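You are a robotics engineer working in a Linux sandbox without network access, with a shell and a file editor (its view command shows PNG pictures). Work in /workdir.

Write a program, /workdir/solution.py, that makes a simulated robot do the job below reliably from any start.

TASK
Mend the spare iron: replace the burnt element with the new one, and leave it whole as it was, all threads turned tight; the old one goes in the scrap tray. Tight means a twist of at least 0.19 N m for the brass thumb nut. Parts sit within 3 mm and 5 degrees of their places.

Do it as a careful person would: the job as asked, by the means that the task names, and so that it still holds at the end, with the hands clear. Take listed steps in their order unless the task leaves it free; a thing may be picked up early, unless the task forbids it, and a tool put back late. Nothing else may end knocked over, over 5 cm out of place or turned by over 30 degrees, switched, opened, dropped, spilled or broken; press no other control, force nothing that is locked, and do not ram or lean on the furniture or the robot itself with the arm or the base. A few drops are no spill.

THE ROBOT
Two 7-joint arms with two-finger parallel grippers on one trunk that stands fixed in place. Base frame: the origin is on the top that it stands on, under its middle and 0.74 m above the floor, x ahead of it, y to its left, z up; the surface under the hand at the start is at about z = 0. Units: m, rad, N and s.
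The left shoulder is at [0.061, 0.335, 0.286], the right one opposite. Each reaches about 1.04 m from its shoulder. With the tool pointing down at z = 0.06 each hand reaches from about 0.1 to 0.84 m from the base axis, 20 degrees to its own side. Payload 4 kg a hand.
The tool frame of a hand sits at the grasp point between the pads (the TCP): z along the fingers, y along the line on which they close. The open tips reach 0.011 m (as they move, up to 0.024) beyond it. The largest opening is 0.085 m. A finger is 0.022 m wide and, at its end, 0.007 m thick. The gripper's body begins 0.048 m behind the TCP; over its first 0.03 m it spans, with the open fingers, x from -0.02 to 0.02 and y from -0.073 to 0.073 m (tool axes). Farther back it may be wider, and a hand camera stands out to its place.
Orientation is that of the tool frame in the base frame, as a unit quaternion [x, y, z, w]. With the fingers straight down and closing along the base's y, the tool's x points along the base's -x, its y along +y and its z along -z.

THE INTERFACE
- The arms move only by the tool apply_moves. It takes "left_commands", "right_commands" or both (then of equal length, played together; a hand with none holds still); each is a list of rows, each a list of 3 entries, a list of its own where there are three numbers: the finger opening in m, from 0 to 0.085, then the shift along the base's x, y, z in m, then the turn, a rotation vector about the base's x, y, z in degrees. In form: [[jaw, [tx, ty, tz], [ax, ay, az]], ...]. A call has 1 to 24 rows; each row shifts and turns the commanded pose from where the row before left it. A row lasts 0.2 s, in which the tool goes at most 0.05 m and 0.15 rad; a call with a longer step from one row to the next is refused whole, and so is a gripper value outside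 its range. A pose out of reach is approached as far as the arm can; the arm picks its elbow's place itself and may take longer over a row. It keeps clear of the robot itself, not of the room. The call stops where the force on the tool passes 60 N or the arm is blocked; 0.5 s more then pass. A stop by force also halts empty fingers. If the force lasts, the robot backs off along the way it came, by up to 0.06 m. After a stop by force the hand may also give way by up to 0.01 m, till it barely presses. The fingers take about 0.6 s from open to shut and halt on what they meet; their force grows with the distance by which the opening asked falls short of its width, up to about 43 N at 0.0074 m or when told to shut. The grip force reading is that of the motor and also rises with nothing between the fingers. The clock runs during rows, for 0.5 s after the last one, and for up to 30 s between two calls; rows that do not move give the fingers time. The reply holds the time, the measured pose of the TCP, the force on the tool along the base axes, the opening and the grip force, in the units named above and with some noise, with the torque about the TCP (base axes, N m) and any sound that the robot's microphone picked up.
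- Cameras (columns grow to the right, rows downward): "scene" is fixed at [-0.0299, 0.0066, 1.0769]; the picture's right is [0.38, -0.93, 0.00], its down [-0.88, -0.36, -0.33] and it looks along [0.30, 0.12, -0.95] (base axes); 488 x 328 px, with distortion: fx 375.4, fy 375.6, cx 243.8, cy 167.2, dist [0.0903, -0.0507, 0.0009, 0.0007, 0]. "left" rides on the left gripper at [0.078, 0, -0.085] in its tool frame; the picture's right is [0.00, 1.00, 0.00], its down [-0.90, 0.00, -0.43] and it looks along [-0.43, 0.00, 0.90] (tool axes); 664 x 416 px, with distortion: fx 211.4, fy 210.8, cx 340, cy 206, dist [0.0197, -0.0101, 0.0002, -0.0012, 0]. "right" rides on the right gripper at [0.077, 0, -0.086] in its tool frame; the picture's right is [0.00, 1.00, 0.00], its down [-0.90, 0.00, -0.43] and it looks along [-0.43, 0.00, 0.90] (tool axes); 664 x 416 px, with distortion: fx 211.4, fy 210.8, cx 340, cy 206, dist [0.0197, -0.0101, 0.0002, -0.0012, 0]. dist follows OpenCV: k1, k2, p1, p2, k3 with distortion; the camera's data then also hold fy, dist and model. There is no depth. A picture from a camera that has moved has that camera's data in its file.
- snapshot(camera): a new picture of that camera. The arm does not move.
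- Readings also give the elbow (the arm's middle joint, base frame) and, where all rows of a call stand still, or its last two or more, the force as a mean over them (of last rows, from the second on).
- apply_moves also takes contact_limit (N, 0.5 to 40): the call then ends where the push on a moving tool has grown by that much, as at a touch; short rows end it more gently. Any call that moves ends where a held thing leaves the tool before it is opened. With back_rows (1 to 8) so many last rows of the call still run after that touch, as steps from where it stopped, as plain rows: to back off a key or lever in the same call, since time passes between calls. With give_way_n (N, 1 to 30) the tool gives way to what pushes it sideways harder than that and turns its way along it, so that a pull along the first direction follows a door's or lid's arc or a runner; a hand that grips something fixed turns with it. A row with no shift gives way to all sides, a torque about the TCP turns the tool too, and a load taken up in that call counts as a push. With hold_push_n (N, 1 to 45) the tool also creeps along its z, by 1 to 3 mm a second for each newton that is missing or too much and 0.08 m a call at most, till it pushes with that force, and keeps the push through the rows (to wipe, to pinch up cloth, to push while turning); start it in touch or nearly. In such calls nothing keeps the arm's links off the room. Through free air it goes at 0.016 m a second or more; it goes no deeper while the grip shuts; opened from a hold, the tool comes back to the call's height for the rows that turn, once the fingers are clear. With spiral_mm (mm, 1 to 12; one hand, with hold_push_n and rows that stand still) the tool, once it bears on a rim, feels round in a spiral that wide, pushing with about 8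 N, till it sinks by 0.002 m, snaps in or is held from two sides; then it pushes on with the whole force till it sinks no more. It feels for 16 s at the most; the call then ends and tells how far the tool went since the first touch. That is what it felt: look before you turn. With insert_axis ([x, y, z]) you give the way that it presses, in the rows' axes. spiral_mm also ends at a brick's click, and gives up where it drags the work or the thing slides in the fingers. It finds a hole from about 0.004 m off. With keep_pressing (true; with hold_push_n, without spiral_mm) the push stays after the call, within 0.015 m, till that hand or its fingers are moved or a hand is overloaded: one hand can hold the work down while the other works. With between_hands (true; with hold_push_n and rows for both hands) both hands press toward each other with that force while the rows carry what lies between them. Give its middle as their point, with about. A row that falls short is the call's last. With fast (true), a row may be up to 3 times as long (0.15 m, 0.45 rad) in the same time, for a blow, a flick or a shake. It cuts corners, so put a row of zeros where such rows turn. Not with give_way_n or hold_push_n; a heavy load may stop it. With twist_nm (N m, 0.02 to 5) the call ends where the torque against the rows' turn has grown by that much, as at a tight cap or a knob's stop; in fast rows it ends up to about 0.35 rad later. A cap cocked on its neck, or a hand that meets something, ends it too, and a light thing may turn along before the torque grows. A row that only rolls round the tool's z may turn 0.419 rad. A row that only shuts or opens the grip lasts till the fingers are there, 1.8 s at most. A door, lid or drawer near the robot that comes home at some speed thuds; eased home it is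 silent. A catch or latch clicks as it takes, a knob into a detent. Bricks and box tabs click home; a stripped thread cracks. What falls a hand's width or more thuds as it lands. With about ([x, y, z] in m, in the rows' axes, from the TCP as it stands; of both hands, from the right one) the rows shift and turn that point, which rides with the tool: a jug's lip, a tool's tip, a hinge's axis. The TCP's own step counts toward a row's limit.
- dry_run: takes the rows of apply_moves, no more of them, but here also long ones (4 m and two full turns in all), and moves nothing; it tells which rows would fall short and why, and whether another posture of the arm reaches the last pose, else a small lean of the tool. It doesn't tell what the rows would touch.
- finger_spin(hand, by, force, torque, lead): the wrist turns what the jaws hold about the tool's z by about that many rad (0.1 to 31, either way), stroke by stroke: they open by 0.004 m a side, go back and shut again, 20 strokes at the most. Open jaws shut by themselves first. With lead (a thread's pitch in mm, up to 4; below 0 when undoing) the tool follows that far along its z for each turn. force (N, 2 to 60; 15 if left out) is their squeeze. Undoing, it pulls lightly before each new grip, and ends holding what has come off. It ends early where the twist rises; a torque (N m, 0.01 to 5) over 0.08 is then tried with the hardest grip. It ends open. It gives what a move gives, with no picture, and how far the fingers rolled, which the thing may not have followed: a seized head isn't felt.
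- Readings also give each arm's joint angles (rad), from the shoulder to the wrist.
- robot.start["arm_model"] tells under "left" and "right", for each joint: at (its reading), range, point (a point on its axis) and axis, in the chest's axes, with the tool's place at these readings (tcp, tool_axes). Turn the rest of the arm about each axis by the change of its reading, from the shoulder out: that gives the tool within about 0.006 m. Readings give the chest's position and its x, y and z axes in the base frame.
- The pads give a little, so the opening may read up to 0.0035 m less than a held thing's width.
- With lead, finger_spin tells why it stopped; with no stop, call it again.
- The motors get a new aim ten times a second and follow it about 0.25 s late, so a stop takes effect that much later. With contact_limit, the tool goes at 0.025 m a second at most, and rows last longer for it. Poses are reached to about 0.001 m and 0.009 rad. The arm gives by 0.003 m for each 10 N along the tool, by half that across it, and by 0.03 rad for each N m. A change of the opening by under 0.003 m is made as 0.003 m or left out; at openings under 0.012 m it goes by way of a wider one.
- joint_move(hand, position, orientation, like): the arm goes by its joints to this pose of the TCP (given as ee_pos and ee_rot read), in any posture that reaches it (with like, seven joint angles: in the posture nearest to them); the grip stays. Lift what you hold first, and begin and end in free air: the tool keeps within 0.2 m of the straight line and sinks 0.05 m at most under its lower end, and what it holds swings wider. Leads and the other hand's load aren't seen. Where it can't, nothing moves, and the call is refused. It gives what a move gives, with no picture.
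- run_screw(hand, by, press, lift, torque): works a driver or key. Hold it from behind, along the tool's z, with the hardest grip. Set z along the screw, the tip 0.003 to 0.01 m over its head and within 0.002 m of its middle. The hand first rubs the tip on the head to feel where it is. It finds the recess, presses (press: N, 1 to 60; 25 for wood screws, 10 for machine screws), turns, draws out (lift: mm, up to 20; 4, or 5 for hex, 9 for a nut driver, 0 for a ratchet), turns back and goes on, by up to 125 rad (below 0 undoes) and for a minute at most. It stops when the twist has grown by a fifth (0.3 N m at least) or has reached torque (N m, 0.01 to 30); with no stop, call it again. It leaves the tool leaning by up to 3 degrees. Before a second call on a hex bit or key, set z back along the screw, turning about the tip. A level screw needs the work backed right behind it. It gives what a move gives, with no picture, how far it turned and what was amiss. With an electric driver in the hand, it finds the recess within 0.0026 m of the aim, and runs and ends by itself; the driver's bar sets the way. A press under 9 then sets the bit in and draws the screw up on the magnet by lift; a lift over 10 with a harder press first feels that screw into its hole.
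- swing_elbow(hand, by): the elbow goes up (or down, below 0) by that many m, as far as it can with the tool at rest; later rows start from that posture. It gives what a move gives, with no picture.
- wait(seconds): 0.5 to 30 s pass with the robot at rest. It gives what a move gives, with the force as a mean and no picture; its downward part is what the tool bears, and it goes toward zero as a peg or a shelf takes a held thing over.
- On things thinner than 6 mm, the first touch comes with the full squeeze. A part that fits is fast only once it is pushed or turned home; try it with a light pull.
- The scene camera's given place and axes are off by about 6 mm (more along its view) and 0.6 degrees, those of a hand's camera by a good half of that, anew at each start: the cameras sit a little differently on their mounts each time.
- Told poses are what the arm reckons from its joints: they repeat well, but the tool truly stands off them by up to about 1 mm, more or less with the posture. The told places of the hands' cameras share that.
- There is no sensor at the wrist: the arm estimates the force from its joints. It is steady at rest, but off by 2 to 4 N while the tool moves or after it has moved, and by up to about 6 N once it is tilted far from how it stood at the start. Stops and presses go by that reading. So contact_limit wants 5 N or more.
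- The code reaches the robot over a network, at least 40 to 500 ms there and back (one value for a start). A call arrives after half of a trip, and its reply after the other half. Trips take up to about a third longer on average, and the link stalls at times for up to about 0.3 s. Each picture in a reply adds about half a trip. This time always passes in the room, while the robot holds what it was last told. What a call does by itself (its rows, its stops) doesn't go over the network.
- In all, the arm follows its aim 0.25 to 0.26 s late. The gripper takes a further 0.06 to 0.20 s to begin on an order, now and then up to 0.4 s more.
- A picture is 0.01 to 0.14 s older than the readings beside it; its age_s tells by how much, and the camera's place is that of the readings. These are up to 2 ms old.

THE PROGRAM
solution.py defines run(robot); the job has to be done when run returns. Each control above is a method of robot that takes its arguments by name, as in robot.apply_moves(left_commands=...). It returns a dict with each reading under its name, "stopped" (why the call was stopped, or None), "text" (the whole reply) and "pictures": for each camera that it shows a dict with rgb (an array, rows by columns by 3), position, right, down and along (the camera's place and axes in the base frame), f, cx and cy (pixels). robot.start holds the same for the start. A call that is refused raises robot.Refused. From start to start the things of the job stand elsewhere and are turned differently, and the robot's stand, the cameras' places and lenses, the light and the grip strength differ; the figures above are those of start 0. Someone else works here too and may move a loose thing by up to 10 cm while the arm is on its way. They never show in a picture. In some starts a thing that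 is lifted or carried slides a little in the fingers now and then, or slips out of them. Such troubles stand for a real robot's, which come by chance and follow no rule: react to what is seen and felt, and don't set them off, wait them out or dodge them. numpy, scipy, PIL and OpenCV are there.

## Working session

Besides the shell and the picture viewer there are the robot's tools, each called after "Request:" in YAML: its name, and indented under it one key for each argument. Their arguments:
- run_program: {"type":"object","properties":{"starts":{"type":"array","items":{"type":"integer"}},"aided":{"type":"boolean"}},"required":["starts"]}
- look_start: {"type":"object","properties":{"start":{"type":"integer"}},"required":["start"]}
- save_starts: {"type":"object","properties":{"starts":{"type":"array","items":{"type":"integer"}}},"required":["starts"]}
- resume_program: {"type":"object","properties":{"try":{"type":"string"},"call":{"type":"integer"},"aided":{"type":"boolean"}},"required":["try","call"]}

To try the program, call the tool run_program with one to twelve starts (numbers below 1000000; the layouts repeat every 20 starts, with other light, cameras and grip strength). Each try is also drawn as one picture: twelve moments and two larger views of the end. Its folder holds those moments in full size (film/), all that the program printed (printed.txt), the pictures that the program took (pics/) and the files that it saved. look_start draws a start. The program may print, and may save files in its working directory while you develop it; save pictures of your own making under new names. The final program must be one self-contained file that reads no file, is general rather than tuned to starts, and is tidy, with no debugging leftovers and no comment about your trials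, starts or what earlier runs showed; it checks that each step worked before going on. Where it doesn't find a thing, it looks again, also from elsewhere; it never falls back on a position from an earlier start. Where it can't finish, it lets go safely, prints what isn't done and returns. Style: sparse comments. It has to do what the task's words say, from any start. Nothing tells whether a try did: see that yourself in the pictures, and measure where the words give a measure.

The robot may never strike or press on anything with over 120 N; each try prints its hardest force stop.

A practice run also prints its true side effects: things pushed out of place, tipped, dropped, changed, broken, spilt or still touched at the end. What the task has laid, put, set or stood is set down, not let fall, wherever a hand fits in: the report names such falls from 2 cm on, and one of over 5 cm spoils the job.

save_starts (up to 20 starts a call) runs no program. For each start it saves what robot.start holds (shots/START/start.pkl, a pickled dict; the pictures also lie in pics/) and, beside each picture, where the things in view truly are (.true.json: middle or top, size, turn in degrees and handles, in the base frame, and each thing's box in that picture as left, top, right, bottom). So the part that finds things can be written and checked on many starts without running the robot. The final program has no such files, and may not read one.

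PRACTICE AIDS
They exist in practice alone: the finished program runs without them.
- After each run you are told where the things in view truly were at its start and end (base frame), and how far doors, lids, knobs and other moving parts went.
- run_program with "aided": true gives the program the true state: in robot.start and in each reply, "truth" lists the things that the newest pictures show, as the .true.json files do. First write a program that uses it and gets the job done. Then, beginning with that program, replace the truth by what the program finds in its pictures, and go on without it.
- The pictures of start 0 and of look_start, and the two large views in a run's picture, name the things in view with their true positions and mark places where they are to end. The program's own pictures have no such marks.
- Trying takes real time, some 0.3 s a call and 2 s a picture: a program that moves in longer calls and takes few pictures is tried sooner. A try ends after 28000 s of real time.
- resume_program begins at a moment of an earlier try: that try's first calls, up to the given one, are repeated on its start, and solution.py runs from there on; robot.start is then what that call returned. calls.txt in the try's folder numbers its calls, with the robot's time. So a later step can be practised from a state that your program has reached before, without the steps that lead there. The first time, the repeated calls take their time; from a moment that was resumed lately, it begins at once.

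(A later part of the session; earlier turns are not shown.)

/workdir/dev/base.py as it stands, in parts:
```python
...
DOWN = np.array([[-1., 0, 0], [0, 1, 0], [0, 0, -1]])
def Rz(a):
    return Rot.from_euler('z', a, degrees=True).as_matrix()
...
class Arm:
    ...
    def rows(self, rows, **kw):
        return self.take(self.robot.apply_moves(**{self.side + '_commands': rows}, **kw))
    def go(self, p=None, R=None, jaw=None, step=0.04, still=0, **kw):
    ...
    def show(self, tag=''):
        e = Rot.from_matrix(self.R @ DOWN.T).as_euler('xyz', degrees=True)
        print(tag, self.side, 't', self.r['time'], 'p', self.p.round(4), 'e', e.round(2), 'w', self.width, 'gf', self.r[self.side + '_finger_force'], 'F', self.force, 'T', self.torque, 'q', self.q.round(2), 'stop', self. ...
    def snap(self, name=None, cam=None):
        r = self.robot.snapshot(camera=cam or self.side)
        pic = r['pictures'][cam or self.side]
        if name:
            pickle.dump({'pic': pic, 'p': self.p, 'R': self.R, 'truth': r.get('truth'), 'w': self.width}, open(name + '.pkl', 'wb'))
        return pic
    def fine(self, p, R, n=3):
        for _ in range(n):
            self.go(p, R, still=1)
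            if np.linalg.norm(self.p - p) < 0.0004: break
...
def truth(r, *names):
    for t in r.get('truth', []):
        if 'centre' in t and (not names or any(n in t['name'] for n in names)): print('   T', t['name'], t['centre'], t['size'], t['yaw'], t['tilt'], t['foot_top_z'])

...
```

```bash
cd /workdir; cat > dev/e2.py <<'EOF'
import time
def run(robot):
    L, R = Arm(robot, 'left'), Arm(robot, 'right')
    Q = Rz(-125) @ DOWN
    R.go([0.28, -0.008, 0.2], Q, jaw=0.04); R.show()
    Q = Rz(-225) @ DOWN
    R.go([0.28, -0.008, 0.12], Q); R.show()
    R.fine(np.array([0.28, -0.008, 0.12]), Q)
    R.go([0.28, -0.008, 0.083], Q, jaw=0.034, contact_limit=8); R.show(); R.snap('n1')
    Z = [0, 0, 0]
    z = 0.083
    for k in range(8):
        ax = -R.R[:, 2]
        r = R.rows([[0.021, Z, Z]] + [[0.021, Z, (ax * 22.5).tolist()]] * 8); R.show('turned'); truth(r, 'nut', 'sole')
        z += 0.0005
        r = R.rows([[0.021, [0, 0, 0.004], Z], [0.021, Z, Z], [0.021, Z, Z]]); R.show('pulled'); truth(r, 'nut', 'sole')
        if k == 0: print(r['text'])
        if r['right_mean force'][2] > -3: break
        r = R.rows([[0.021, [0, 0, -0.0035], Z], [0.033, Z, Z]] + [[0.033, Z, (-ax * 22.5).tolist()]] * 8); R.show('back')
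    R.snap('n2')
EOF
cat dev/base.py dev/e2.py > solution.py
```

```text
(no output)
```

Request:
run_program:
  starts: [0]
  aided: true

```text
start 0: the program ran to its end; ended at 79 s after 32 calls; force stops 0; side effects: none; picture: runs/005_start0/film.png
truly, at the start (base frame, m): new element middle [0.344, -0.241, 0.012], turned -9.0 degrees; iron cover middle [0.28, 0.072, 0.072], turned -90.0 degrees; brass thumb nut middle [0.28, 0.173, 0.064], turned -90.0 degrees; brass thumb nut middle [0.28, -0.008, 0.064], turned -90.0 degrees; scrap tray top [0.261, 0.416, 0.004], turned -71.0 degrees; iron leaflet middle [0.615, 0.121, 0.133], turned -92.0 degrees; scrap tray middle [0.261, 0.416, 0.014], turned -71.0 degrees; rubber service mat middle [0.28, 0.07, 0.005], turned -90.0 degrees; soleplate middle [0.28, 0.072, 0.038], turned -90.0 degrees
truly, at the end (base frame, m): new element middle [0.344, -0.241, 0.012], turned -9.0 degrees; iron cover middle [0.281, 0.071, 0.072], turned -89.0 degrees; brass thumb nut middle [0.28, 0.173, 0.064], turned -90.0 degrees; brass thumb nut middle [0.281, -0.008, 0.068], turned -90.0 degrees; scrap tray top [0.261, 0.416, 0.004], turned -71.0 degrees; rubber service mat middle [0.28, 0.07, 0.005], turned -90.0 degrees; soleplate middle [0.281, 0.071, 0.038], turned -90.0 degrees; scrap tray middle [0.261, 0.416, 0.014], turned -71.0 degrees; iron leaflet middle [0.615, 0.121, 0.133], turned -92.0 degrees
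t [0.281, -0.008, 0.067] [0.025, 0.025, 0.014] -90.0 0 [0.06, 0.074]
   T soleplate [0.281, 0.071, 0.038] [0.247, 0.115, 0.058] -90.0 0 [0.009, 0.067]
back right t 62.2 p [ 0.2797 -0.0072  0.0866] e [ -0.49  -0.33 134.97] w 0.0336 gf 0.1 F [-0.7  1.6  0.7] T [-0.2  -0.01 -0.01] q [ 1.66  0.71  1.04  2.04 -0.84  0.87 -0.93] stop None
turned right t 65.7 p [ 0.2809 -0.0084  0.0868] e [  0.76   0.56 -44.41] w 0.0239 gf 16.4 F [-2.1 -1.2  1.5] T [-0.03  0.24  0.1 ] q [ 0.22  0.89 -1.19  2.    1.02  1.01  0.44] stop None
   T brass thumb nut [0.28, 0.173, 0.064] [0.025, 0.025, 0.014] -90.0 0 [0.057, 0.071]
   T brass thumb nut [0.281, -0.008, 0.067] [0.025, 0.025, 0.014] 90.0 0 [0.06, 0.074]
   T soleplate [0.281, 0.071, 0.038] [0.247, 0.115, 0.058] -90.0 0 [0.009, 0.067]
pulled right t 67.0 p [ 0.2808 -0.0084  0.0869] e [  0.72   0.67 -44.81] w 0.0239 gf 16.7 F [ 2.8  2.5 -8.6] T [0.02 0.23 0.16] q [ 0.23  0.89 -1.19  1.99  1.01  1.    0.44] stop None
   T brass thumb nut [0.28, 0.173, 0.064] [0.025, 0.025, 0.014] -90.0 0 [0.057, 0.071]
   T brass thumb nut [0.281, -0.008, 0.067] [0.025, 0.025, 0.014] 90.0 0 [0.06, 0.074]
   T soleplate [0.281, 0.071, 0.038] [0.247, 0.115, 0.058] -90.0 0 [0.009, 0.067]
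back right t 70.5 p [ 0.2798 -0.0081  0.0864] e [-3.6000e-01 -3.0000e-02  1.3497e+02] w 0.0336 gf 0.2 F [-1.1  1.5  0.3] T [-0.01 -0.08 -0.05] q [ 1.67  0.72  1.04  2.04 -0.83  0.88 -0.93] stop None
turned right t 73.6 p [ 0.2808 -0.0085  0.0873] e [  0.55  -0.14 -44.56] w 0.0239 gf 16.2 F [-3.  -3.7  0.9] T [ 0.22  0.06 -0.01] q [ 0.24  0.89 -1.19  1.99  1.02  1.02  0.43] stop None
   T brass thumb nut [0.28, 0.173, 0.064] [0.025, 0.025, 0.014] -90.0 0 [0.057, 0.071]
   T brass thumb nut [0.281, -0.008, 0.068] [0.025, 0.025, 0.014] -90.0 0 [0.061, 0.075]
   T soleplate [0.281, 0.071, 0.038] [0.247, 0.115, 0.058] -90.0 0 [0.009, 0.067]
pulled right t 74.9 p [ 0.2809 -0.0085  0.0874] e [ 3.600e-01  3.000e-02 -4.492e+01] w 0.0239 gf 16.5 F [-0.7 -0.8 -9.2] T [0.23 0.1  0.04] q [ 0.24  0.89 -1.18  1.99  1.01  1.02  0.44] stop None
   T brass thumb nut [0.28, 0.173, 0.064] [0.025, 0.025, 0.014] -90.0 0 [0.057, 0.071]
   T brass thumb nut [0.281, -0.008, 0.068] [0.025, 0.025, 0.014] -90.0 0 [0.061, 0.075]
   T soleplate [0.281, 0.071, 0.038] [0.247, 0.115, 0.058] -90.0 0 [0.009, 0.067]
back right t 78.2 p [ 0.2794 -0.0074  0.0867] e [ -0.34   0.23 134.82] w 0.0336 gf 0.0 F [-0.4  1.2  0.1] T [-0.02 -0.12 -0.08] q [ 1.67  0.72  1.04  2.04 -0.83  0.88 -0.94] stop None
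```

```bash
cd /workdir; grep -v "^left_\|^right_e\|^chest\|0.173" runs/005_start0/printed.txt
```

```text
 right t 3.8 p [ 0.2797 -0.0081  0.2002] e [-5.0000e-02 -1.0000e-01 -1.2508e+02] w 0.0405 gf 0.1 F [-1.   0.1 -0.7] T [ 0.11 -0.12 -0.07] q [ 0.93  0.32 -0.04  1.85  0.02  0.98 -0.03] stop None
 right t 7.1 p [ 0.2796 -0.0087  0.1195] e [1.1000e-01 4.0000e-02 1.3497e+02] w 0.0405 gf 0.1 F [-1.4  0.1  0.6] T [ 0.06 -0.12  0.03] q [ 1.23  0.46  0.36  1.98 -0.24  0.74 -1.52] stop None
 right t 12.6 p [ 0.2803 -0.0086  0.0821] e [ -0.45   0.19 134.97] w 0.0344 gf 0.1 F [-0.5  2.4  2.3] T [-0.23  0.08 -0.1 ] q [ 1.21  0.53  0.33  2.03 -0.28  0.62 -1.48] stop None
turned right t 16.4 p [ 0.2787 -0.0072  0.0836] e [  0.81  -0.17 -44.31] w 0.0239 gf 16.7 F [-3.2  2.5  3.1] T [-0.14  0.26 -0.16] q [ 0.25  0.89 -1.18  2.    1.03  1.01  0.42] stop None
   T brass thumb nut [0.28, -0.008, 0.064] [0.025, 0.025, 0.014] 91.0 0 [0.057, 0.071]
   T soleplate [0.28, 0.071, 0.038] [0.247, 0.115, 0.058] -90.0 0 [0.009, 0.067]
pulled right t 17.7 p [ 0.2789 -0.0073  0.0837] e [  0.72   0.05 -44.16] w 0.0239 gf 16.3 F [-1.7  5.5 -7.5] T [-0.06  0.29 -0.13] q [ 0.24  0.9  -1.18  2.    1.03  1.01  0.42] stop None
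   T brass thumb nut [0.28, -0.008, 0.064] [0.025, 0.025, 0.014] 91.0 0 [0.057, 0.071]
   T soleplate [0.28, 0.071, 0.038] [0.247, 0.115, 0.058] -90.0 0 [0.009, 0.067]
time: 17.7
right_wrist_force: [-1.7, 5.5, -7.5]
right_mean force: [-1.85, 5.35, -7.2]
right_ft_torque: [-0.06, 0.29, -0.13]
right_grip_width: 0.0239
right_finger_force: 16.3
right_joint angles: [0.244, 0.895, -1.185, 1.995, 1.028, 1.012, 0.422]
right joints allow a turn about the tool's z of: [5.585, -2.967]
back right t 21.3 p [ 0.2803 -0.0078  0.0833] e [ -0.53  -0.22 134.97] w 0.0336 gf 0.1 F [0.5 0.8 0.5] T [ 0.    0.12 -0.03] q [ 1.66  0.72  1.03  2.04 -0.84  0.87 -0.92] stop None
turned right t 24.4 p [ 0.2797 -0.0085  0.0845] e [  1.     0.29 -44.56] w 0.0239 gf 16.5 F [-1.6 -2.1  0.7] T [-0.33  0.21 -0.08] q [ 0.23  0.89 -1.19  2.    1.03  1.    0.42] stop None
   T brass thumb nut [0.281, -0.008, 0.065] [0.025, 0.025, 0.014] -90.0 0 [0.058, 0.072]
   T soleplate [0.28, 0.071, 0.038] [0.247, 0.115, 0.058] -90.0 0 [0.009, 0.067]
pulled right t 25.7 p [ 0.2797 -0.0084  0.0846] e [  0.89   0.24 -44.77] w 0.0239 gf 16.9 F [ 0.5  0.9 -9.6] T [-0.18  0.22 -0.05] q [ 0.23  0.89 -1.19  2.    1.03  1.    0.42] stop None
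   T brass thumb nut [0.281, -0.008, 0.065] [0.025, 0.025, 0.014] -90.0 0 [0.058, 0.072]
   T soleplate [0.281, 0.071, 0.038] [0.247, 0.115, 0.058] -90.0 0 [0.009, 0.067]
back right t 29.2 p [ 0.2801 -0.0078  0.0836] e [-3.6000e-01 -3.0000e-02  1.3508e+02] w 0.0336 gf 0.1 F [-0.7  0.9  1. ] T [-0.03 -0.21  0.07] q [ 1.66  0.72  1.03  2.04 -0.84  0.87 -0.92] stop None
turned right t 32.6 p [ 0.2804 -0.008   0.0846] e [  0.57   0.11 -44.67] w 0.0239 gf 16.5 F [-3.9  1.1  0.9] T [-0.05  0.05 -0.02] q [ 0.24  0.9  -1.19  1.99  1.02  1.02  0.43] stop None
   T brass thumb nut [0.281, -0.008, 0.065] [0.025, 0.025, 0.014] 90.0 0 [0.058, 0.072]
   T soleplate [0.281, 0.071, 0.038] [0.247, 0.115, 0.058] -90.0 0 [0.009, 0.067]
pulled right t 33.9 p [ 0.2806 -0.008   0.0846] e [  0.42   0.17 -44.67] w 0.0239 gf 16.4 F [-2.3  2.  -8.2] T [-0.03  0.09  0.01] q [ 0.24  0.9  -1.19  1.99  1.02  1.02  0.43] stop None
   T brass thumb nut [0.281, -0.008, 0.065] [0.025, 0.025, 0.014] 90.0 0 [0.058, 0.072]
   T soleplate [0.281, 0.071, 0.038] [0.247, 0.115, 0.058] -90.0 0 [0.009, 0.067]
back right t 37.4 p [ 0.2796 -0.0075  0.0845] e [ -0.53  -0.22 135.08] w 0.0336 gf 0.0 F [ 0.9 -0.4  0.6] T [ 0.16  0.09 -0.03] q [ 1.66  0.72  1.04  2.04 -0.84  0.87 -0.92] stop None
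turned right t 40.5 p [ 0.2811 -0.0089  0.0852] e [  0.74   0.3  -44.56] w 0.0239 gf 17.0 F [-1.5 -3.7  1.3] T [-0.18  0.28 -0.2 ] q [ 0.23  0.89 -1.18  2.    1.02  1.01  0.43] stop None
   T brass thumb nut [0.281, -0.008, 0.066] [0.025, 0.025, 0.014] -90.0 0 [0.059, 0.073]
   T soleplate [0.281, 0.071, 0.038] [0.247, 0.115, 0.058] -90.0 0 [0.009, 0.067]
pulled right t 41.8 p [ 0.281  -0.0088  0.0853] e [  0.64   0.26 -44.92] w 0.0239 gf 16.3 F [ 3.  -1.3 -8.4] T [-0.1   0.29 -0.14] q [ 0.24  0.89 -1.18  1.99  1.01  1.01  0.43] stop None
   T brass thumb nut [0.281, -0.008, 0.066] [0.025, 0.025, 0.014] -90.0 0 [0.059, 0.073]
   T soleplate [0.281, 0.071, 0.038] [0.247, 0.115, 0.058] -90.0 0 [0.009, 0.067]
back right t 45.9 p [ 0.2809 -0.0079  0.0845] e [-4.7000e-01 -7.0000e-02  1.3523e+02] w 0.0336 gf 0.1 F [-0.3  1.4  1.4] T [-0.02 -0.02  0.  ] q [ 1.66  0.72  1.03  2.04 -0.84  0.87 -0.92] stop None
turned right t 49.3 p [ 0.2806 -0.0081  0.0862] e [ 8.700e-01 -1.000e-02 -4.452e+01] w 0.0239 gf 17.2 F [-0.3  0.3  1.2] T [-0.39  0.18  0.07] q [ 0.24  0.89 -1.19  2.    1.02  1.01  0.43] stop None
   T brass thumb nut [0.281, -0.008, 0.066] [0.025, 0.025, 0.014] 90.0 0 [0.059, 0.073]
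   T soleplate [0.281, 0.071, 0.038] [0.247, 0.115, 0.058] -90.0 0 [0.009, 0.067]
pulled right t 50.6 p [ 0.2807 -0.0081  0.0863] e [ 6.200e-01  1.000e-02 -4.467e+01] w 0.0239 gf 16.7 F [ 1.3  3.2 -9.1] T [-0.34  0.23  0.11] q [ 0.24  0.89 -1.18  1.99  1.02  1.01  0.43] stop None
   T brass thumb nut [0.281, -0.008, 0.066] [0.025, 0.025, 0.014] 90.0 0 [0.059, 0.073]
   T soleplate [0.281, 0.071, 0.038] [0.247, 0.115, 0.058] -90.0 0 [0.009, 0.067]
back right t 54.2 p [ 0.2804 -0.0085  0.0849] e [-3.6000e-01 -3.0000e-02  1.3508e+02] w 0.0336 gf 0.1 F [-1.8 -0.9  0. ] T [ 0.23 -0.1   0.08] q [ 1.66  0.72  1.04  2.04 -0.84  0.88 -0.92] stop None
turned right t 57.6 p [ 0.2805 -0.0079  0.0862] e [  0.72   0.05 -44.67] w 0.0239 gf 16.6 F [-5.2 -1.   0.8] T [ 0.1  -0.29 -0.1 ] q [ 0.24  0.89 -1.19  1.99  1.02  1.02  0.43] stop None
   T brass thumb nut [0.281, -0.008, 0.067] [0.025, 0.025, 0.014] -90.0 0 [0.06, 0.074]
   T soleplate [0.281, 0.071, 0.038] [0.247, 0.115, 0.058] -90.0 0 [0.009, 0.067]
pulled right t 58.9 p [ 0.2806 -0.0079  0.0863] e [  0.47   0.07 -44.82] w 0.0239 gf 16.5 F [-2.7  1.3 -9.4] T [ 0.06 -0.29 -0.08] q [ 0.24  0.89 -1.18  1.99  1.01  1.02  0.43] stop None
   T brass thumb nut [0.281, -0.008, 0.067] [0.025, 0.025, 0.014] -90.0 0 [0.06, 0.074]
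   T soleplate [0.281, 0.071, 0.038] [0.247, 0.115, 0.058] -90.0 0 [0.009, 0.067]
back right t 62.2 p [ 0.2797 -0.0072  0.0866] e [ -0.49  -0.33 134.97] w 0.0336 gf 0.1 F [-0.7  1.6  0.7] T [-0.2  -0.01 -0.01] q [ 1.66  0.71  1.04  2.04 -0.84  0.87 -0.93] stop None
turned right t 65.7 p [ 0.2809 -0.0084  0.0868] e [  0.76   0.56 -44.41] w 0.0239 gf 16.4 F [-2.1 -1.2  1.5] T [-0.03  0.24  0.1 ] q [ 0.22  0.89 -1.19  2.    1.02  1.01  0.44] stop None
   T brass thumb nut [0.281, -0.008, 0.067] [0.025, 0.025, 0.014] 90.0 0 [0.06, 0.074]
   T soleplate [0.281, 0.071, 0.038] [0.247, 0.115, 0.058] -90.0 0 [0.009, 0.067]
pulled right t 67.0 p [ 0.2808 -0.0084  0.0869] e [  0.72   0.67 -44.81] w 0.0239 gf 16.7 F [ 2.8  2.5 -8.6] T [0.02 0.23 0.16] q [ 0.23  0.89 -1.19  1.99  1.01  1.    0.44] stop None
   T brass thumb nut [0.281, -0.008, 0.067] [0.025, 0.025, 0.014] 90.0 0 [0.06, 0.074]
   T soleplate [0.281, 0.071, 0.038] [0.247, 0.115, 0.058] -90.0 0 [0.009, 0.067]
back right t 70.5 p [ 0.2798 -0.0081  0.0864] e [-3.6000e-01 -3.0000e-02  1.3497e+02] w 0.0336 gf 0.2 F [-1.1  1.5  0.3] T [-0.01 -0.08 -0.05] q [ 1.67  0.72  1.04  2.04 -0.83  0.88 -0.93] stop None
turned right t 73.6 p [ 0.2808 -0.0085  0.0873] e [  0.55  -0.14 -44.56] w 0.0239 gf 16.2 F [-3.  -3.7  0.9] T [ 0.22  0.06 -0.01] q [ 0.24  0.89 -1.19  1.99  1.02  1.02  0.43] stop None
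   T brass thumb nut [0.281, -0.008, 0.068] [0.025, 0.025, 0.014] -90.0 0 [0.061, 0.075]
   T soleplate [0.281, 0.071, 0.038] [0.247, 0.115, 0.058] -90.0 0 [0.009, 0.067]
pulled right t 74.9 p [ 0.2809 -0.0085  0.0874] e [ 3.600e-01  3.000e-02 -4.492e+01] w 0.0239 gf 16.5 F [-0.7 -0.8 -9.2] T [0.23 0.1  0.04] q [ 0.24  0.89 -1.18  1.99  1.01  1.02  0.44] stop None
   T brass thumb nut [0.281, -0.008, 0.068] [0.025, 0.025, 0.014] -90.0 0 [0.061, 0.075]
   T soleplate [0.281, 0.071, 0.038] [0.247, 0.115, 0.058] -90.0 0 [0.009, 0.067]
back right t 78.2 p [ 0.2794 -0.0074  0.0867] e [ -0.34   0.23 134.82] w 0.0336 gf 0.0 F [-0.4  1.2  0.1] T [-0.02 -0.12 -0.08] q [ 1.67  0.72  1.04  2.04 -0.83  0.88 -0.94] stop None
```

```bash
cd /workdir; cat >> dev/base.py <<'EOF'
EOF
sed -i "s/'q', self.q.round(2), 'stop'/'q', self.q.round(2), 'el', np.round(self.r[self.side + '_elbow'], 2), 'stop'/" dev/base.py
sed -i "1a np.set_printoptions(suppress=True, linewidth=200)" dev/base.py
cat > dev/e2.py <<'EOF'
def run(robot):
    L, R = Arm(robot, 'left'), Arm(robot, 'right')
    Z = [0, 0, 0]
    R.show()
    for k in range(16):
        r = R.rows([[0.021, Z, Z]] + [[0.021, Z, [0, 0, 12]]] * 15); R.show('turned')
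        r = R.rows([[0.021, [0, 0, 0.004], Z], [0.021, Z, Z], [0.021, Z, Z]]); R.show('pulled')
        print([(t['centre'], t['yaw'], t['tilt']) for t in r['truth'] if 'nut' in t['name'] and t['centre'][1] < 0.05])
        if r['right_mean force'][2] > -3: break
        r = R.rows([[0.021, [0, 0, -0.0035], Z], [0.033, Z, Z]] + [[0.033, Z, [0, 0, -12]]] * 15); R.show('back')
    R.snap('n2')
EOF
cat dev/base.py dev/e2.py > solution.py
```

```text
(no output)
```

Request:
resume_program:
  try: "005_start0"
  call: 31
  aided: true

```text
start 0: the program ran to its end; ended at 123 s after 15 calls; force stops 0; side effects: mend nut1 is still touched; picture: runs/006_start0/film.png
truly, at the start (base frame, m): new element middle [0.344, -0.241, 0.012], turned -9.0 degrees; iron cover middle [0.28, 0.072, 0.072], turned -90.0 degrees; brass thumb nut middle [0.28, 0.173, 0.064], turned -90.0 degrees; brass thumb nut middle [0.28, -0.008, 0.064], turned -90.0 degrees; scrap tray top [0.261, 0.416, 0.004], turned -71.0 degrees; iron leaflet middle [0.615, 0.121, 0.133], turned -92.0 degrees; scrap tray middle [0.261, 0.416, 0.014], turned -71.0 degrees; rubber service mat middle [0.28, 0.07, 0.005], turned -90.0 degrees; soleplate middle [0.28, 0.072, 0.038], turned -90.0 degrees
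truly, at the end (base frame, m): new element middle [0.344, -0.241, 0.012], turned -9.0 degrees; iron cover middle [0.281, 0.071, 0.072], turned -89.0 degrees; brass thumb nut middle [0.28, 0.173, 0.064], turned -90.0 degrees; brass thumb nut middle [0.281, -0.008, 0.073], turned 90.0 degrees; scrap tray top [0.261, 0.416, 0.004], turned -71.0 degrees; rubber service mat middle [0.28, 0.07, 0.005], turned -90.0 degrees; soleplate middle [0.281, 0.071, 0.038], turned -90.0 degrees; scrap tray middle [0.261, 0.416, 0.014], turned -71.0 degrees; iron leaflet middle [0.615, 0.121, 0.133], turned -92.0 degrees
-0.83  0.88 -0.93] el [ 0.04 -0.05  0.6 ] stop None
turned right t 92.1 p [ 0.2808 -0.0084  0.088 ] e [ -0.11  -0.04 -44.56] w 0.0239 gf 17.0 F [-2.6  0.1  2.6] T [ 0.06 -0.31 -0.07] q [ 1.09  0.51  0.17  2.01 -0.14  0.63  1.53] el [ 0.16 -0.15  0.65] stop None
pulled right t 93.4 p [ 0.2808 -0.0084  0.0881] e [ -0.06  -0.15 -44.92] w 0.0239 gf 16.6 F [-1.6  1.8 -8.8] T [ 0.16 -0.36 -0.08] q [ 1.09  0.51  0.17  2.01 -0.14  0.63  1.53] el [ 0.16 -0.15  0.65] stop None
[([0.281, -0.008, 0.069], -90.0, 0)]
back right t 97.7 p [ 0.2803 -0.0079  0.0879] e [ -0.47  -0.07 135.08] w 0.0336 gf 0.1 F [-0.3 -0.1 -0.4] T [ 0.17 -0.06 -0.04] q [ 1.67  0.72  1.05  2.04 -0.83  0.88 -0.93] el [ 0.04 -0.05  0.6 ] stop None
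turned right t 102.0 p [ 0.2805 -0.0081  0.0885] e [ -0.26   0.02 -44.52] w 0.0239 gf 17.0 F [0.1 0.3 3.1] T [-0.06  0.12 -0.1 ] q [ 1.1   0.51  0.19  2.   -0.16  0.64  1.55] el [ 0.16 -0.15  0.65] stop None
pulled right t 103.3 p [ 0.2804 -0.0081  0.0885] e [ -0.26   0.02 -44.67] w 0.0239 gf 16.9 F [ 1.3  2.3 -8.7] T [ 0.    0.08 -0.07] q [ 1.1   0.51  0.19  2.01 -0.16  0.64  1.55] el [ 0.16 -0.15  0.65] stop None
[([0.281, -0.008, 0.069], 90.0, 0)]
back right t 107.6 p [ 0.2808 -0.0087  0.0885] e [ -0.55   0.14 134.97] w 0.0336 gf 0.1 F [-0.4  0.9 -0.8] T [-0.07  0.    0.01] q [ 1.67  0.71  1.05  2.04 -0.83  0.88 -0.93] el [ 0.04 -0.05  0.6 ] stop None
turned right t 111.7 p [ 0.2803 -0.008   0.0892] e [ -0.32  -0.13 -44.56] w 0.0239 gf 16.9 F [-0.7 -0.3  4.3] T [ 0.09  0.07 -0.03] q [ 1.11  0.52  0.2   2.   -0.16  0.64  1.56] el [ 0.16 -0.15  0.65] stop None
pulled right t 113.0 p [ 0.2803 -0.008   0.0893] e [ -0.47  -0.07 -44.77] w 0.0239 gf 16.7 F [ 0.4  1.8 -7.3] T [ 0.12  0.08 -0.02] q [ 1.11  0.52  0.2   2.   -0.16  0.65  1.55] el [ 0.16 -0.15  0.65] stop None
[([0.281, -0.008, 0.07], -90.0, 0)]
back right t 117.3 p [ 0.2803 -0.0081  0.0891] e [ -0.47  -0.07 134.97] w 0.0336 gf 0.0 F [-1.5  0.7 -0.8] T [ 0.01 -0.09  0.02] q [ 1.67  0.71  1.05  2.04 -0.83  0.88 -0.93] el [ 0.04 -0.05  0.6 ] stop None
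turned right t 121.4 p [ 0.28   -0.0081  0.0893] e [ -0.26   0.02 -44.77] w 0.0239 gf 16.7 F [1.5 1.  0.4] T [-0.05  0.32 -0.03] q [ 1.1   0.51  0.19  2.01 -0.16  0.64  1.54] el [ 0.16 -0.15  0.65] stop None
pulled right t 122.7 p [ 0.2801 -0.0081  0.0924] e [ -0.26   0.02 -45.03] w 0.0239 gf 17.1 F [-0.1 -0.5 -0.3] T [ 0.16  0.12 -0.11] q [ 1.11  0.5   0.19  2.   -0.15  0.65  1.54] el [ 0.16 -0.15  0.65] stop None
[([0.281, -0.008, 0.073], 90.0, 0)]
```

```bash
cd /workdir; ls runs; cat runs/006*/printed.txt | cut -c1-230
```

```text
002_start0
003_start0
004_start0
005_start0
006_start0
 right t 78.2 p [ 0.2795 -0.0072  0.0868] e [ -0.34   0.23 134.82] w 0.0336 gf 0.0 F [-0.4  1.2  0.1] T [-0.02 -0.12 -0.08] q [ 1.67  0.72  1.04  2.04 -0.83  0.88 -0.94] el [ 0.04 -0.05  0.6 ] stop None
turned right t 82.3 p [ 0.2803 -0.0081  0.0875] e [ -0.11  -0.04 -44.67] w 0.0239 gf 16.5 F [-0.8  0.9  3.8] T [ 0.   -0.09 -0.14] q [ 1.1   0.52  0.18  2.01 -0.16  0.63  1.55] el [ 0.16 -0.15  0.65] stop None
pulled right t 83.6 p [ 0.2803 -0.0082  0.0875] e [ -0.11  -0.04 -45.03] w 0.0239 gf 16.7 F [ 0.5  2.8 -8. ] T [ 0.06 -0.11 -0.11] q [ 1.1   0.52  0.19  2.01 -0.15  0.63  1.54] el [ 0.16 -0.15  0.65] stop None
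[([0.281, -0.008, 0.068], 90.0, 0)]
back right t 88.0 p [ 0.2796 -0.008   0.0874] e [ -0.32  -0.13 135.08] w 0.0336 gf 0.1 F [-0.2  2.5  0. ] T [-0.18 -0.06 -0.01] q [ 1.66  0.72  1.04  2.04 -0.83  0.88 -0.93] el [ 0.04 -0.05  0.6 ] stop None
turned right t 92.1 p [ 0.2808 -0.0084  0.088 ] e [ -0.11  -0.04 -44.56] w 0.0239 gf 17.0 F [-2.6  0.1  2.6] T [ 0.06 -0.31 -0.07] q [ 1.09  0.51  0.17  2.01 -0.14  0.63  1.53] el [ 0.16 -0.15  0.65] stop None
pulled right t 93.4 p [ 0.2808 -0.0084  0.0881] e [ -0.06  -0.15 -44.92] w 0.0239 gf 16.6 F [-1.6  1.8 -8.8] T [ 0.16 -0.36 -0.08] q [ 1.09  0.51  0.17  2.01 -0.14  0.63  1.53] el [ 0.16 -0.15  0.65] stop None
[([0.281, -0.008, 0.069], -90.0, 0)]
back right t 97.7 p [ 0.2803 -0.0079  0.0879] e [ -0.47  -0.07 135.08] w 0.0336 gf 0.1 F [-0.3 -0.1 -0.4] T [ 0.17 -0.06 -0.04] q [ 1.67  0.72  1.05  2.04 -0.83  0.88 -0.93] el [ 0.04 -0.05  0.6 ] stop None
turned right t 102.0 p [ 0.2805 -0.0081  0.0885] e [ -0.26   0.02 -44.52] w 0.0239 gf 17.0 F [0.1 0.3 3.1] T [-0.06  0.12 -0.1 ] q [ 1.1   0.51  0.19  2.   -0.16  0.64  1.55] el [ 0.16 -0.15  0.65] stop None
pulled right t 103.3 p [ 0.2804 -0.0081  0.0885] e [ -0.26   0.02 -44.67] w 0.0239 gf 16.9 F [ 1.3  2.3 -8.7] T [ 0.    0.08 -0.07] q [ 1.1   0.51  0.19  2.01 -0.16  0.64  1.55] el [ 0.16 -0.15  0.65] stop None
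[([0.281, -0.008, 0.069], 90.0, 0)]
back right t 107.6 p [ 0.2808 -0.0087  0.0885] e [ -0.55   0.14 134.97] w 0.0336 gf 0.1 F [-0.4  0.9 -0.8] T [-0.07  0.    0.01] q [ 1.67  0.71  1.05  2.04 -0.83  0.88 -0.93] el [ 0.04 -0.05  0.6 ] stop None
turned right t 111.7 p [ 0.2803 -0.008   0.0892] e [ -0.32  -0.13 -44.56] w 0.0239 gf 16.9 F [-0.7 -0.3  4.3] T [ 0.09  0.07 -0.03] q [ 1.11  0.52  0.2   2.   -0.16  0.64  1.56] el [ 0.16 -0.15  0.65] stop None
pulled right t 113.0 p [ 0.2803 -0.008   0.0893] e [ -0.47  -0.07 -44.77] w 0.0239 gf 16.7 F [ 0.4  1.8 -7.3] T [ 0.12  0.08 -0.02] q [ 1.11  0.52  0.2   2.   -0.16  0.65  1.55] el [ 0.16 -0.15  0.65] stop None
[([0.281, -0.008, 0.07], -90.0, 0)]
back right t 117.3 p [ 0.2803 -0.0081  0.0891] e [ -0.47  -0.07 134.97] w 0.0336 gf 0.0 F [-1.5  0.7 -0.8] T [ 0.01 -0.09  0.02] q [ 1.67  0.71  1.05  2.04 -0.83  0.88 -0.93] el [ 0.04 -0.05  0.6 ] stop None
turned right t 121.4 p [ 0.28   -0.0081  0.0893] e [ -0.26   0.02 -44.77] w 0.0239 gf 16.7 F [1.5 1.  0.4] T [-0.05  0.32 -0.03] q [ 1.1   0.51  0.19  2.01 -0.16  0.64  1.54] el [ 0.16 -0.15  0.65] stop None
pulled right t 122.7 p [ 0.2801 -0.0081  0.0924] e [ -0.26   0.02 -45.03] w 0.0239 gf 17.1 F [-0.1 -0.5 -0.3] T [ 0.16  0.12 -0.11] q [ 1.11  0.5   0.19  2.   -0.15  0.65  1.54] el [ 0.16 -0.15  0.65] stop None
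[([0.281, -0.008, 0.073], 90.0, 0)]
```

```bash
cd /workdir; tail -3 runs/006_start0/calls.txt
cat > dev/base.py <<'EOF'
import numpy as np, cv2, pickle
np.set_printoptions(suppress=True, linewidth=200)
from scipy.spatial.transform import Rotation as Rot

DOWN = np.array([[-1., 0, 0], [0, 1, 0], [0, 0, -1]])
Z = [0, 0, 0]
def Rz(a): return Rot.from_euler('z', a, degrees=True).as_matrix()
def Ry(a): return Rot.from_euler('y', a, degrees=True).as_matrix()
def Rx(a): return Rot.from_euler('x', a, degrees=True).as_matrix()
def Q(yaw, tilt=0): return Rz(yaw) @ Ry(tilt) @ DOWN

class Arm:
    def __init__(self, robot, side):
        self.robot, self.side = robot, side
        self.take(robot.start)
        self.jaw = min(0.085, self.width)
        self.cp, self.cR = self.p, self.R
    def take(self, r):
        s = self.side
        self.r = r
        self.p = np.array(r[s + '_ee_pos'], float)
        self.R = Rot.from_quat(r[s + '_ee_rot']).as_matrix()
        self.width = r[s + '_grip_width']
        self.force = np.array(r.get(s + '_mean force', r[s + '_wrist_force']), float)
        self.torque = np.array(r[s + '_ft_torque'], float)
        self.q = np.array(r[s + '_joint angles'], float)
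        return r
    def rows(self, rows, **kw):
        r = self.take(self.robot.apply_moves(**{self.side + '_commands': rows}, **kw))
        self.jaw = rows[-1][0]
        for j, d, a in rows:
            self.cp = self.cp + d
            self.cR = Rot.from_rotvec(a, degrees=True).as_matrix() @ self.cR
        if r['stopped'] or 'hold_push_n' in kw or 'give_way_n' in kw: self.cp, self.cR = self.p, self.R
        return r
    def go(self, p=None, R=None, jaw=None, step=0.045, still=0, **kw):
        p = self.cp if p is None else np.array(p, float)
        R = self.cR if R is None else R
        if jaw is not None: self.jaw = jaw
        d = p - self.cp
        rv = Rot.from_matrix(R @ self.cR.T).as_rotvec()
        n = int(max(1, np.ceil(np.linalg.norm(d) / step), np.ceil(np.linalg.norm(rv) / 0.145)))
        rows = [[self.jaw, (d / n).tolist(), np.degrees(rv / n).tolist()]] * n + [[self.jaw, Z, Z]] * still
        for i in range(0, len(rows), 24):
            r = self.rows(rows[i:i + 24], **kw)
            if r['stopped']: break
        return r
    def by(self, d, **kw): return self.go(self.cp + d, **kw)
    def grip(self, jaw): return self.rows([[jaw, Z, Z]])
    def show(self, tag=''):
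        e = Rot.from_matrix(self.R @ DOWN.T).as_rotvec(degrees=True)
        yaw = np.degrees(np.arctan2(-self.R[0, 1], self.R[1, 1]))
        print(tag, self.side[0], 't', self.r['time'], 'p', self.p.round(4), 'err', ((self.p - self.cp) * 1000).round(1), 'yaw %.2f' % yaw, 'z', np.degrees(self.R[:2, 2]).round(2), 'w', self.width, 'gf', self.r[self.side + '_finger_force'], 'F', self.force, 'T', self.torque, 'q', self.q.round(2), self.r['stopped'] or '', {k: v for k, v in self.r.items() if not k.startswith(('left', 'right', 'chest', 'text', 'truth', 'pictures', 'time', 'stopped'))} or '')
    def snap(self, name=None, cam=None):
        r = self.robot.snapshot(camera=cam or self.side)
        pic = r['pictures'][cam or self.side]
        if name:
            pickle.dump({'pic': pic, 'p': self.p, 'R': self.R, 'truth': r.get('truth'), 'w': self.width, 'q': self.q}, open(name + '.pkl', 'wb'))
        self.truth = r.get('truth')
        return pic
    def fine(self, p, R, n=3, show=False):
        for _ in range(n):
            dR = R @ self.R.T
            self.go(self.cp + np.array(p) - self.p, dR @ self.cR)
            if show: self.show('fine')
            if np.linalg.norm(self.p - p) < 0.0003: break
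    def spin(self, **kw):
        r = self.take(self.robot.finger_spin(hand=self.side, **kw))
        self.jaw = min(0.085, self.width)
        self.cp, self.cR = self.p, self.R
        return r

def truth(r, *names):
    for t in (r if isinstance(r, list) else r.get('truth', [])):
        if 'centre' in t and (not names or any(n in t['name'] for n in names)): print('   T', t['name'], t['centre'], t['size'], t['yaw'], t['tilt'], t['foot_top_z'])
EOF
cat > dev/e3.py <<'EOF'
def run(robot):
    L, R = Arm(robot, 'left'), Arm(robot, 'right')
    R.jaw = 0.021
    R.by([0, 0, 0.012]); R.show(); R.snap('nutup')
    R.go([0.28, -0.04, 0.16], Q(-90)); R.show()
    R.go([0.14, -0.12, 0.16], Q(-90)); R.go([0.14, -0.12, 0.04])
    R.go([0.14, -0.12, 0.0205], contact_limit=6, step=0.005); R.show('nut down')
    R.grip(0.04); R.by([0, 0, 0.05]); R.show(); R.snap('nuttable'); truth(R.truth, 'nut')
    R.go([0.25, -0.3, 0.25]); R.show()
    L.go([0.28, 0.173, 0.2], Q(-90), jaw=0.034)
    L.go([0.28, 0.173, 0.12], Q(-210)); L.show()
    L.fine([0.28, 0.173, 0.10], Q(-210), n=5, show=True)
    L.go(L.cp + [0, 0, -0.017]); L.show()
    for k in range(16):
        r = L.rows([[0.021, Z, Z]] + [[0.021, [0, 0, 0.0005 / 12], [0, 0, 15]]] * 12); L.show('turned')
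        if k >= 11:
            r = L.rows([[0.021, [0, 0, 0.003], Z], [0.021, Z, Z], [0.021, Z, Z]]); L.show('pulled')
            if L.force[2] > -3: break
            L.by([0, 0, -0.003])
        r = L.rows([[0.033, Z, Z]] + [[0.033, Z, [0, 0, -15]]] * 12)
    L.by([0, 0, 0.015]); L.snap('nutup2')
    L.go([0.28, 0.19, 0.16], Q(-90)); L.go([0.14, 0.14, 0.16]); L.go([0.14, 0.14, 0.04])
    L.go([0.14, 0.14, 0.0205], contact_limit=6, step=0.005); L.show('nut down')
    L.grip(0.04); L.by([0, 0, 0.15]); L.show()
    L.go([0.28, 0.082, 0.2], Q(-90), jaw=0.06); L.show(); L.snap('cover0')
    L.go([0.28, 0.082, 0.115]); L.show(); L.snap('cover1')
EOF
cat dev/base.py dev/e3.py > solution.py
```

```text
44 121.4 s apply_moves
45 122.7 s apply_moves
46 123.1 s snapshot
```

Request:
resume_program:
  try: "006_start0"
  call: 45
  aided: true

```text
start 0: the program ran to its end; ended at 262 s after 54 calls; force stops 0; side effects: none; picture: runs/007_start0/film.png
truly, at the start (base frame, m): new element middle [0.344, -0.241, 0.012], turned -9.0 degrees; iron cover middle [0.28, 0.072, 0.072], turned -90.0 degrees; brass thumb nut middle [0.28, 0.173, 0.064], turned -90.0 degrees; brass thumb nut middle [0.28, -0.008, 0.064], turned -90.0 degrees; scrap tray top [0.261, 0.416, 0.004], turned -71.0 degrees; iron leaflet middle [0.615, 0.121, 0.133], turned -92.0 degrees; scrap tray middle [0.261, 0.416, 0.014], turned -71.0 degrees; rubber service mat middle [0.28, 0.07, 0.005], turned -90.0 degrees; soleplate middle [0.28, 0.072, 0.038], turned -90.0 degrees
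truly, at the end (base frame, m): new element middle [0.344, -0.241, 0.012], turned -9.0 degrees; iron cover middle [0.28, 0.07, 0.072], turned -90.0 degrees; brass thumb nut middle [0.14, 0.138, 0.007], turned 12.0 degrees; brass thumb nut middle [0.141, -0.118, 0.007], turned 45.0 degrees; scrap tray top [0.261, 0.416, 0.004], turned -71.0 degrees; soleplate middle [0.28, 0.071, 0.038], turned -90.0 degrees; rubber service mat middle [0.28, 0.07, 0.005], turned -90.0 degrees; iron leaflet middle [0.615, 0.121, 0.133], turned -92.0 degrees; scrap tray middle [0.261, 0.416, 0.014], turned -71.0 degrees; striped t-shirt middle [0.218, -0.661, 0.032], its own corners (two of the hem, then the upper outer ends) [[0.139, -0.665, 0.001], [0.211, -0.657, 0.001], [0.267, -0.759, 0.001], [0.163, -0.584, 0.001]], the middle of its top edge [0.302, -0.683, 0.005], 20% lying open
4 0.1725 0.0836] err [-0.1 -0.1 -2.9] yaw -29.91 z [-0.27  0.31] w 0.0239 gf 17.1 F [ 1.9 -0.3 -0.5] T [0.14 0.2  0.12] q [ 1.17  0.41  0.72  2.39 -0.56  0.51 -2.62]  
turned l t 204.8 p [0.2802 0.1725 0.0839] err [-0.3 -0.1 -3.1] yaw -29.55 z [-0.08  0.14] w 0.0239 gf 20.6 F [-0.1  0.   4.7] T [ 0.13  0.08 -0.07] q [ 1.19  0.41  0.74  2.4  -0.58  0.51 -2.6 ]  
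turned l t 212.0 p [0.28   0.1727 0.0837] err [-0.5  0.1 -3.8] yaw -29.91 z [-0.16  0.28] w 0.0239 gf 16.9 F [ 1.1 -0.4 -0.4] T [-0.08  0.15 -0.1 ] q [ 1.18  0.41  0.73  2.4  -0.57  0.51 -2.6 ]  
turned l t 219.2 p [0.2804 0.1724 0.0841] err [-0.1 -0.2 -3.9] yaw -29.55 z [-0.05  0.25] w 0.0239 gf 16.8 F [ 0.6 -1.2  3.4] T [ 0.29  0.21 -0.09] q [ 1.18  0.41  0.73  2.39 -0.57  0.51 -2.62]  
turned l t 226.8 p [0.2809 0.1723 0.0834] err [ 0.4 -0.3 -5.1] yaw -29.80 z [-0.08  0.14] w 0.0239 gf 16.8 F [ 1.3 -3.2  0.6] T [-0.04  0.16 -0.09] q [ 1.18  0.41  0.72  2.4  -0.57  0.5  -2.61]  
turned l t 234.1 p [0.2804 0.1724 0.0836] err [-0.1 -0.2 -5.4] yaw -29.80 z [-0.16  0.28] w 0.0239 gf 16.7 F [ 1.   0.  -0.2] T [ 0.02 -0.06 -0.11] q [ 1.19  0.42  0.74  2.39 -0.58  0.52 -2.59]  
pulled l t 235.4 p [0.2803 0.1726 0.0838] err [-0.2  0.  -8.2] yaw -29.91 z [-0.16  0.28] w 0.0239 gf 16.5 F [ 1.73 -0.58 -7.21] T [ 0.   -0.07 -0.06] q [ 1.19  0.42  0.74  2.39 -0.58  0.52 -2.59]  
turned l t 243.5 p [0.2801 0.173  0.0833] err [-0.4  0.4 -6.2] yaw -30.02 z [0.01 0.47] w 0.0239 gf 16.6 F [-1.8 -0.5 -0.5] T [-0.21  0.02  0.07] q [ 1.19  0.41  0.73  2.4  -0.57  0.5  -2.61]  
pulled l t 244.8 p [0.2797 0.1732 0.0853] err [-0.8  0.6 -7.2] yaw -30.02 z [0.01 0.47] w 0.0239 gf 16.9 F [-0.05 -0.32 -1.02] T [-0.18  0.06 -0.02] q [ 1.2   0.4   0.74  2.39 -0.56  0.51 -2.62]  
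nut down l t 255.0 p [0.1405 0.1383 0.0909] err [ 0.5 -1.7 70.4] yaw -90.00 z [-0.32  0.32] w 0.0239 gf 16.5 F [0.1 0.3 0.5] T [ 0.1  -0.04 -0.02] q [ 0.8   0.27 -0.43  2.53  0.3   0.38 -3.07]  
 l t 258.1 p [0.1397 0.1384 0.241 ] err [-0.3 -1.6 70.5] yaw -89.84 z [-0.08  0.57] w 0.0405 gf 0.0 F [ 1.9 -0.7 -0.2] T [-0.06  0.22 -0.05] q [ 0.57 -0.17 -0.5   2.22 -0.09  1.08 -2.6 ]  
 l t 259.6 p [0.2812 0.0804 0.2696] err [ 1.2 -1.6 69.6] yaw -89.92 z [-0.41  0.73] w 0.0603 gf 0.1 F [ 0.  -0.6 -1.4] T [ 0.03 -0.16  0.08] q [ 0.48  0.14 -0.41  1.85  0.06  1.18 -2.49]  
 l t 261.1 p [0.2804 0.0797 0.1853] err [ 0.4 -2.3 70.3] yaw -89.84 z [-0.24  0.57] w 0.0603 gf 0.0 F [-0.2 -0.5  0.5] T [ 0.23 -0.09 -0.14] q [ 0.53  0.26 -0.39  2.03  0.13  0.89 -2.56]
```

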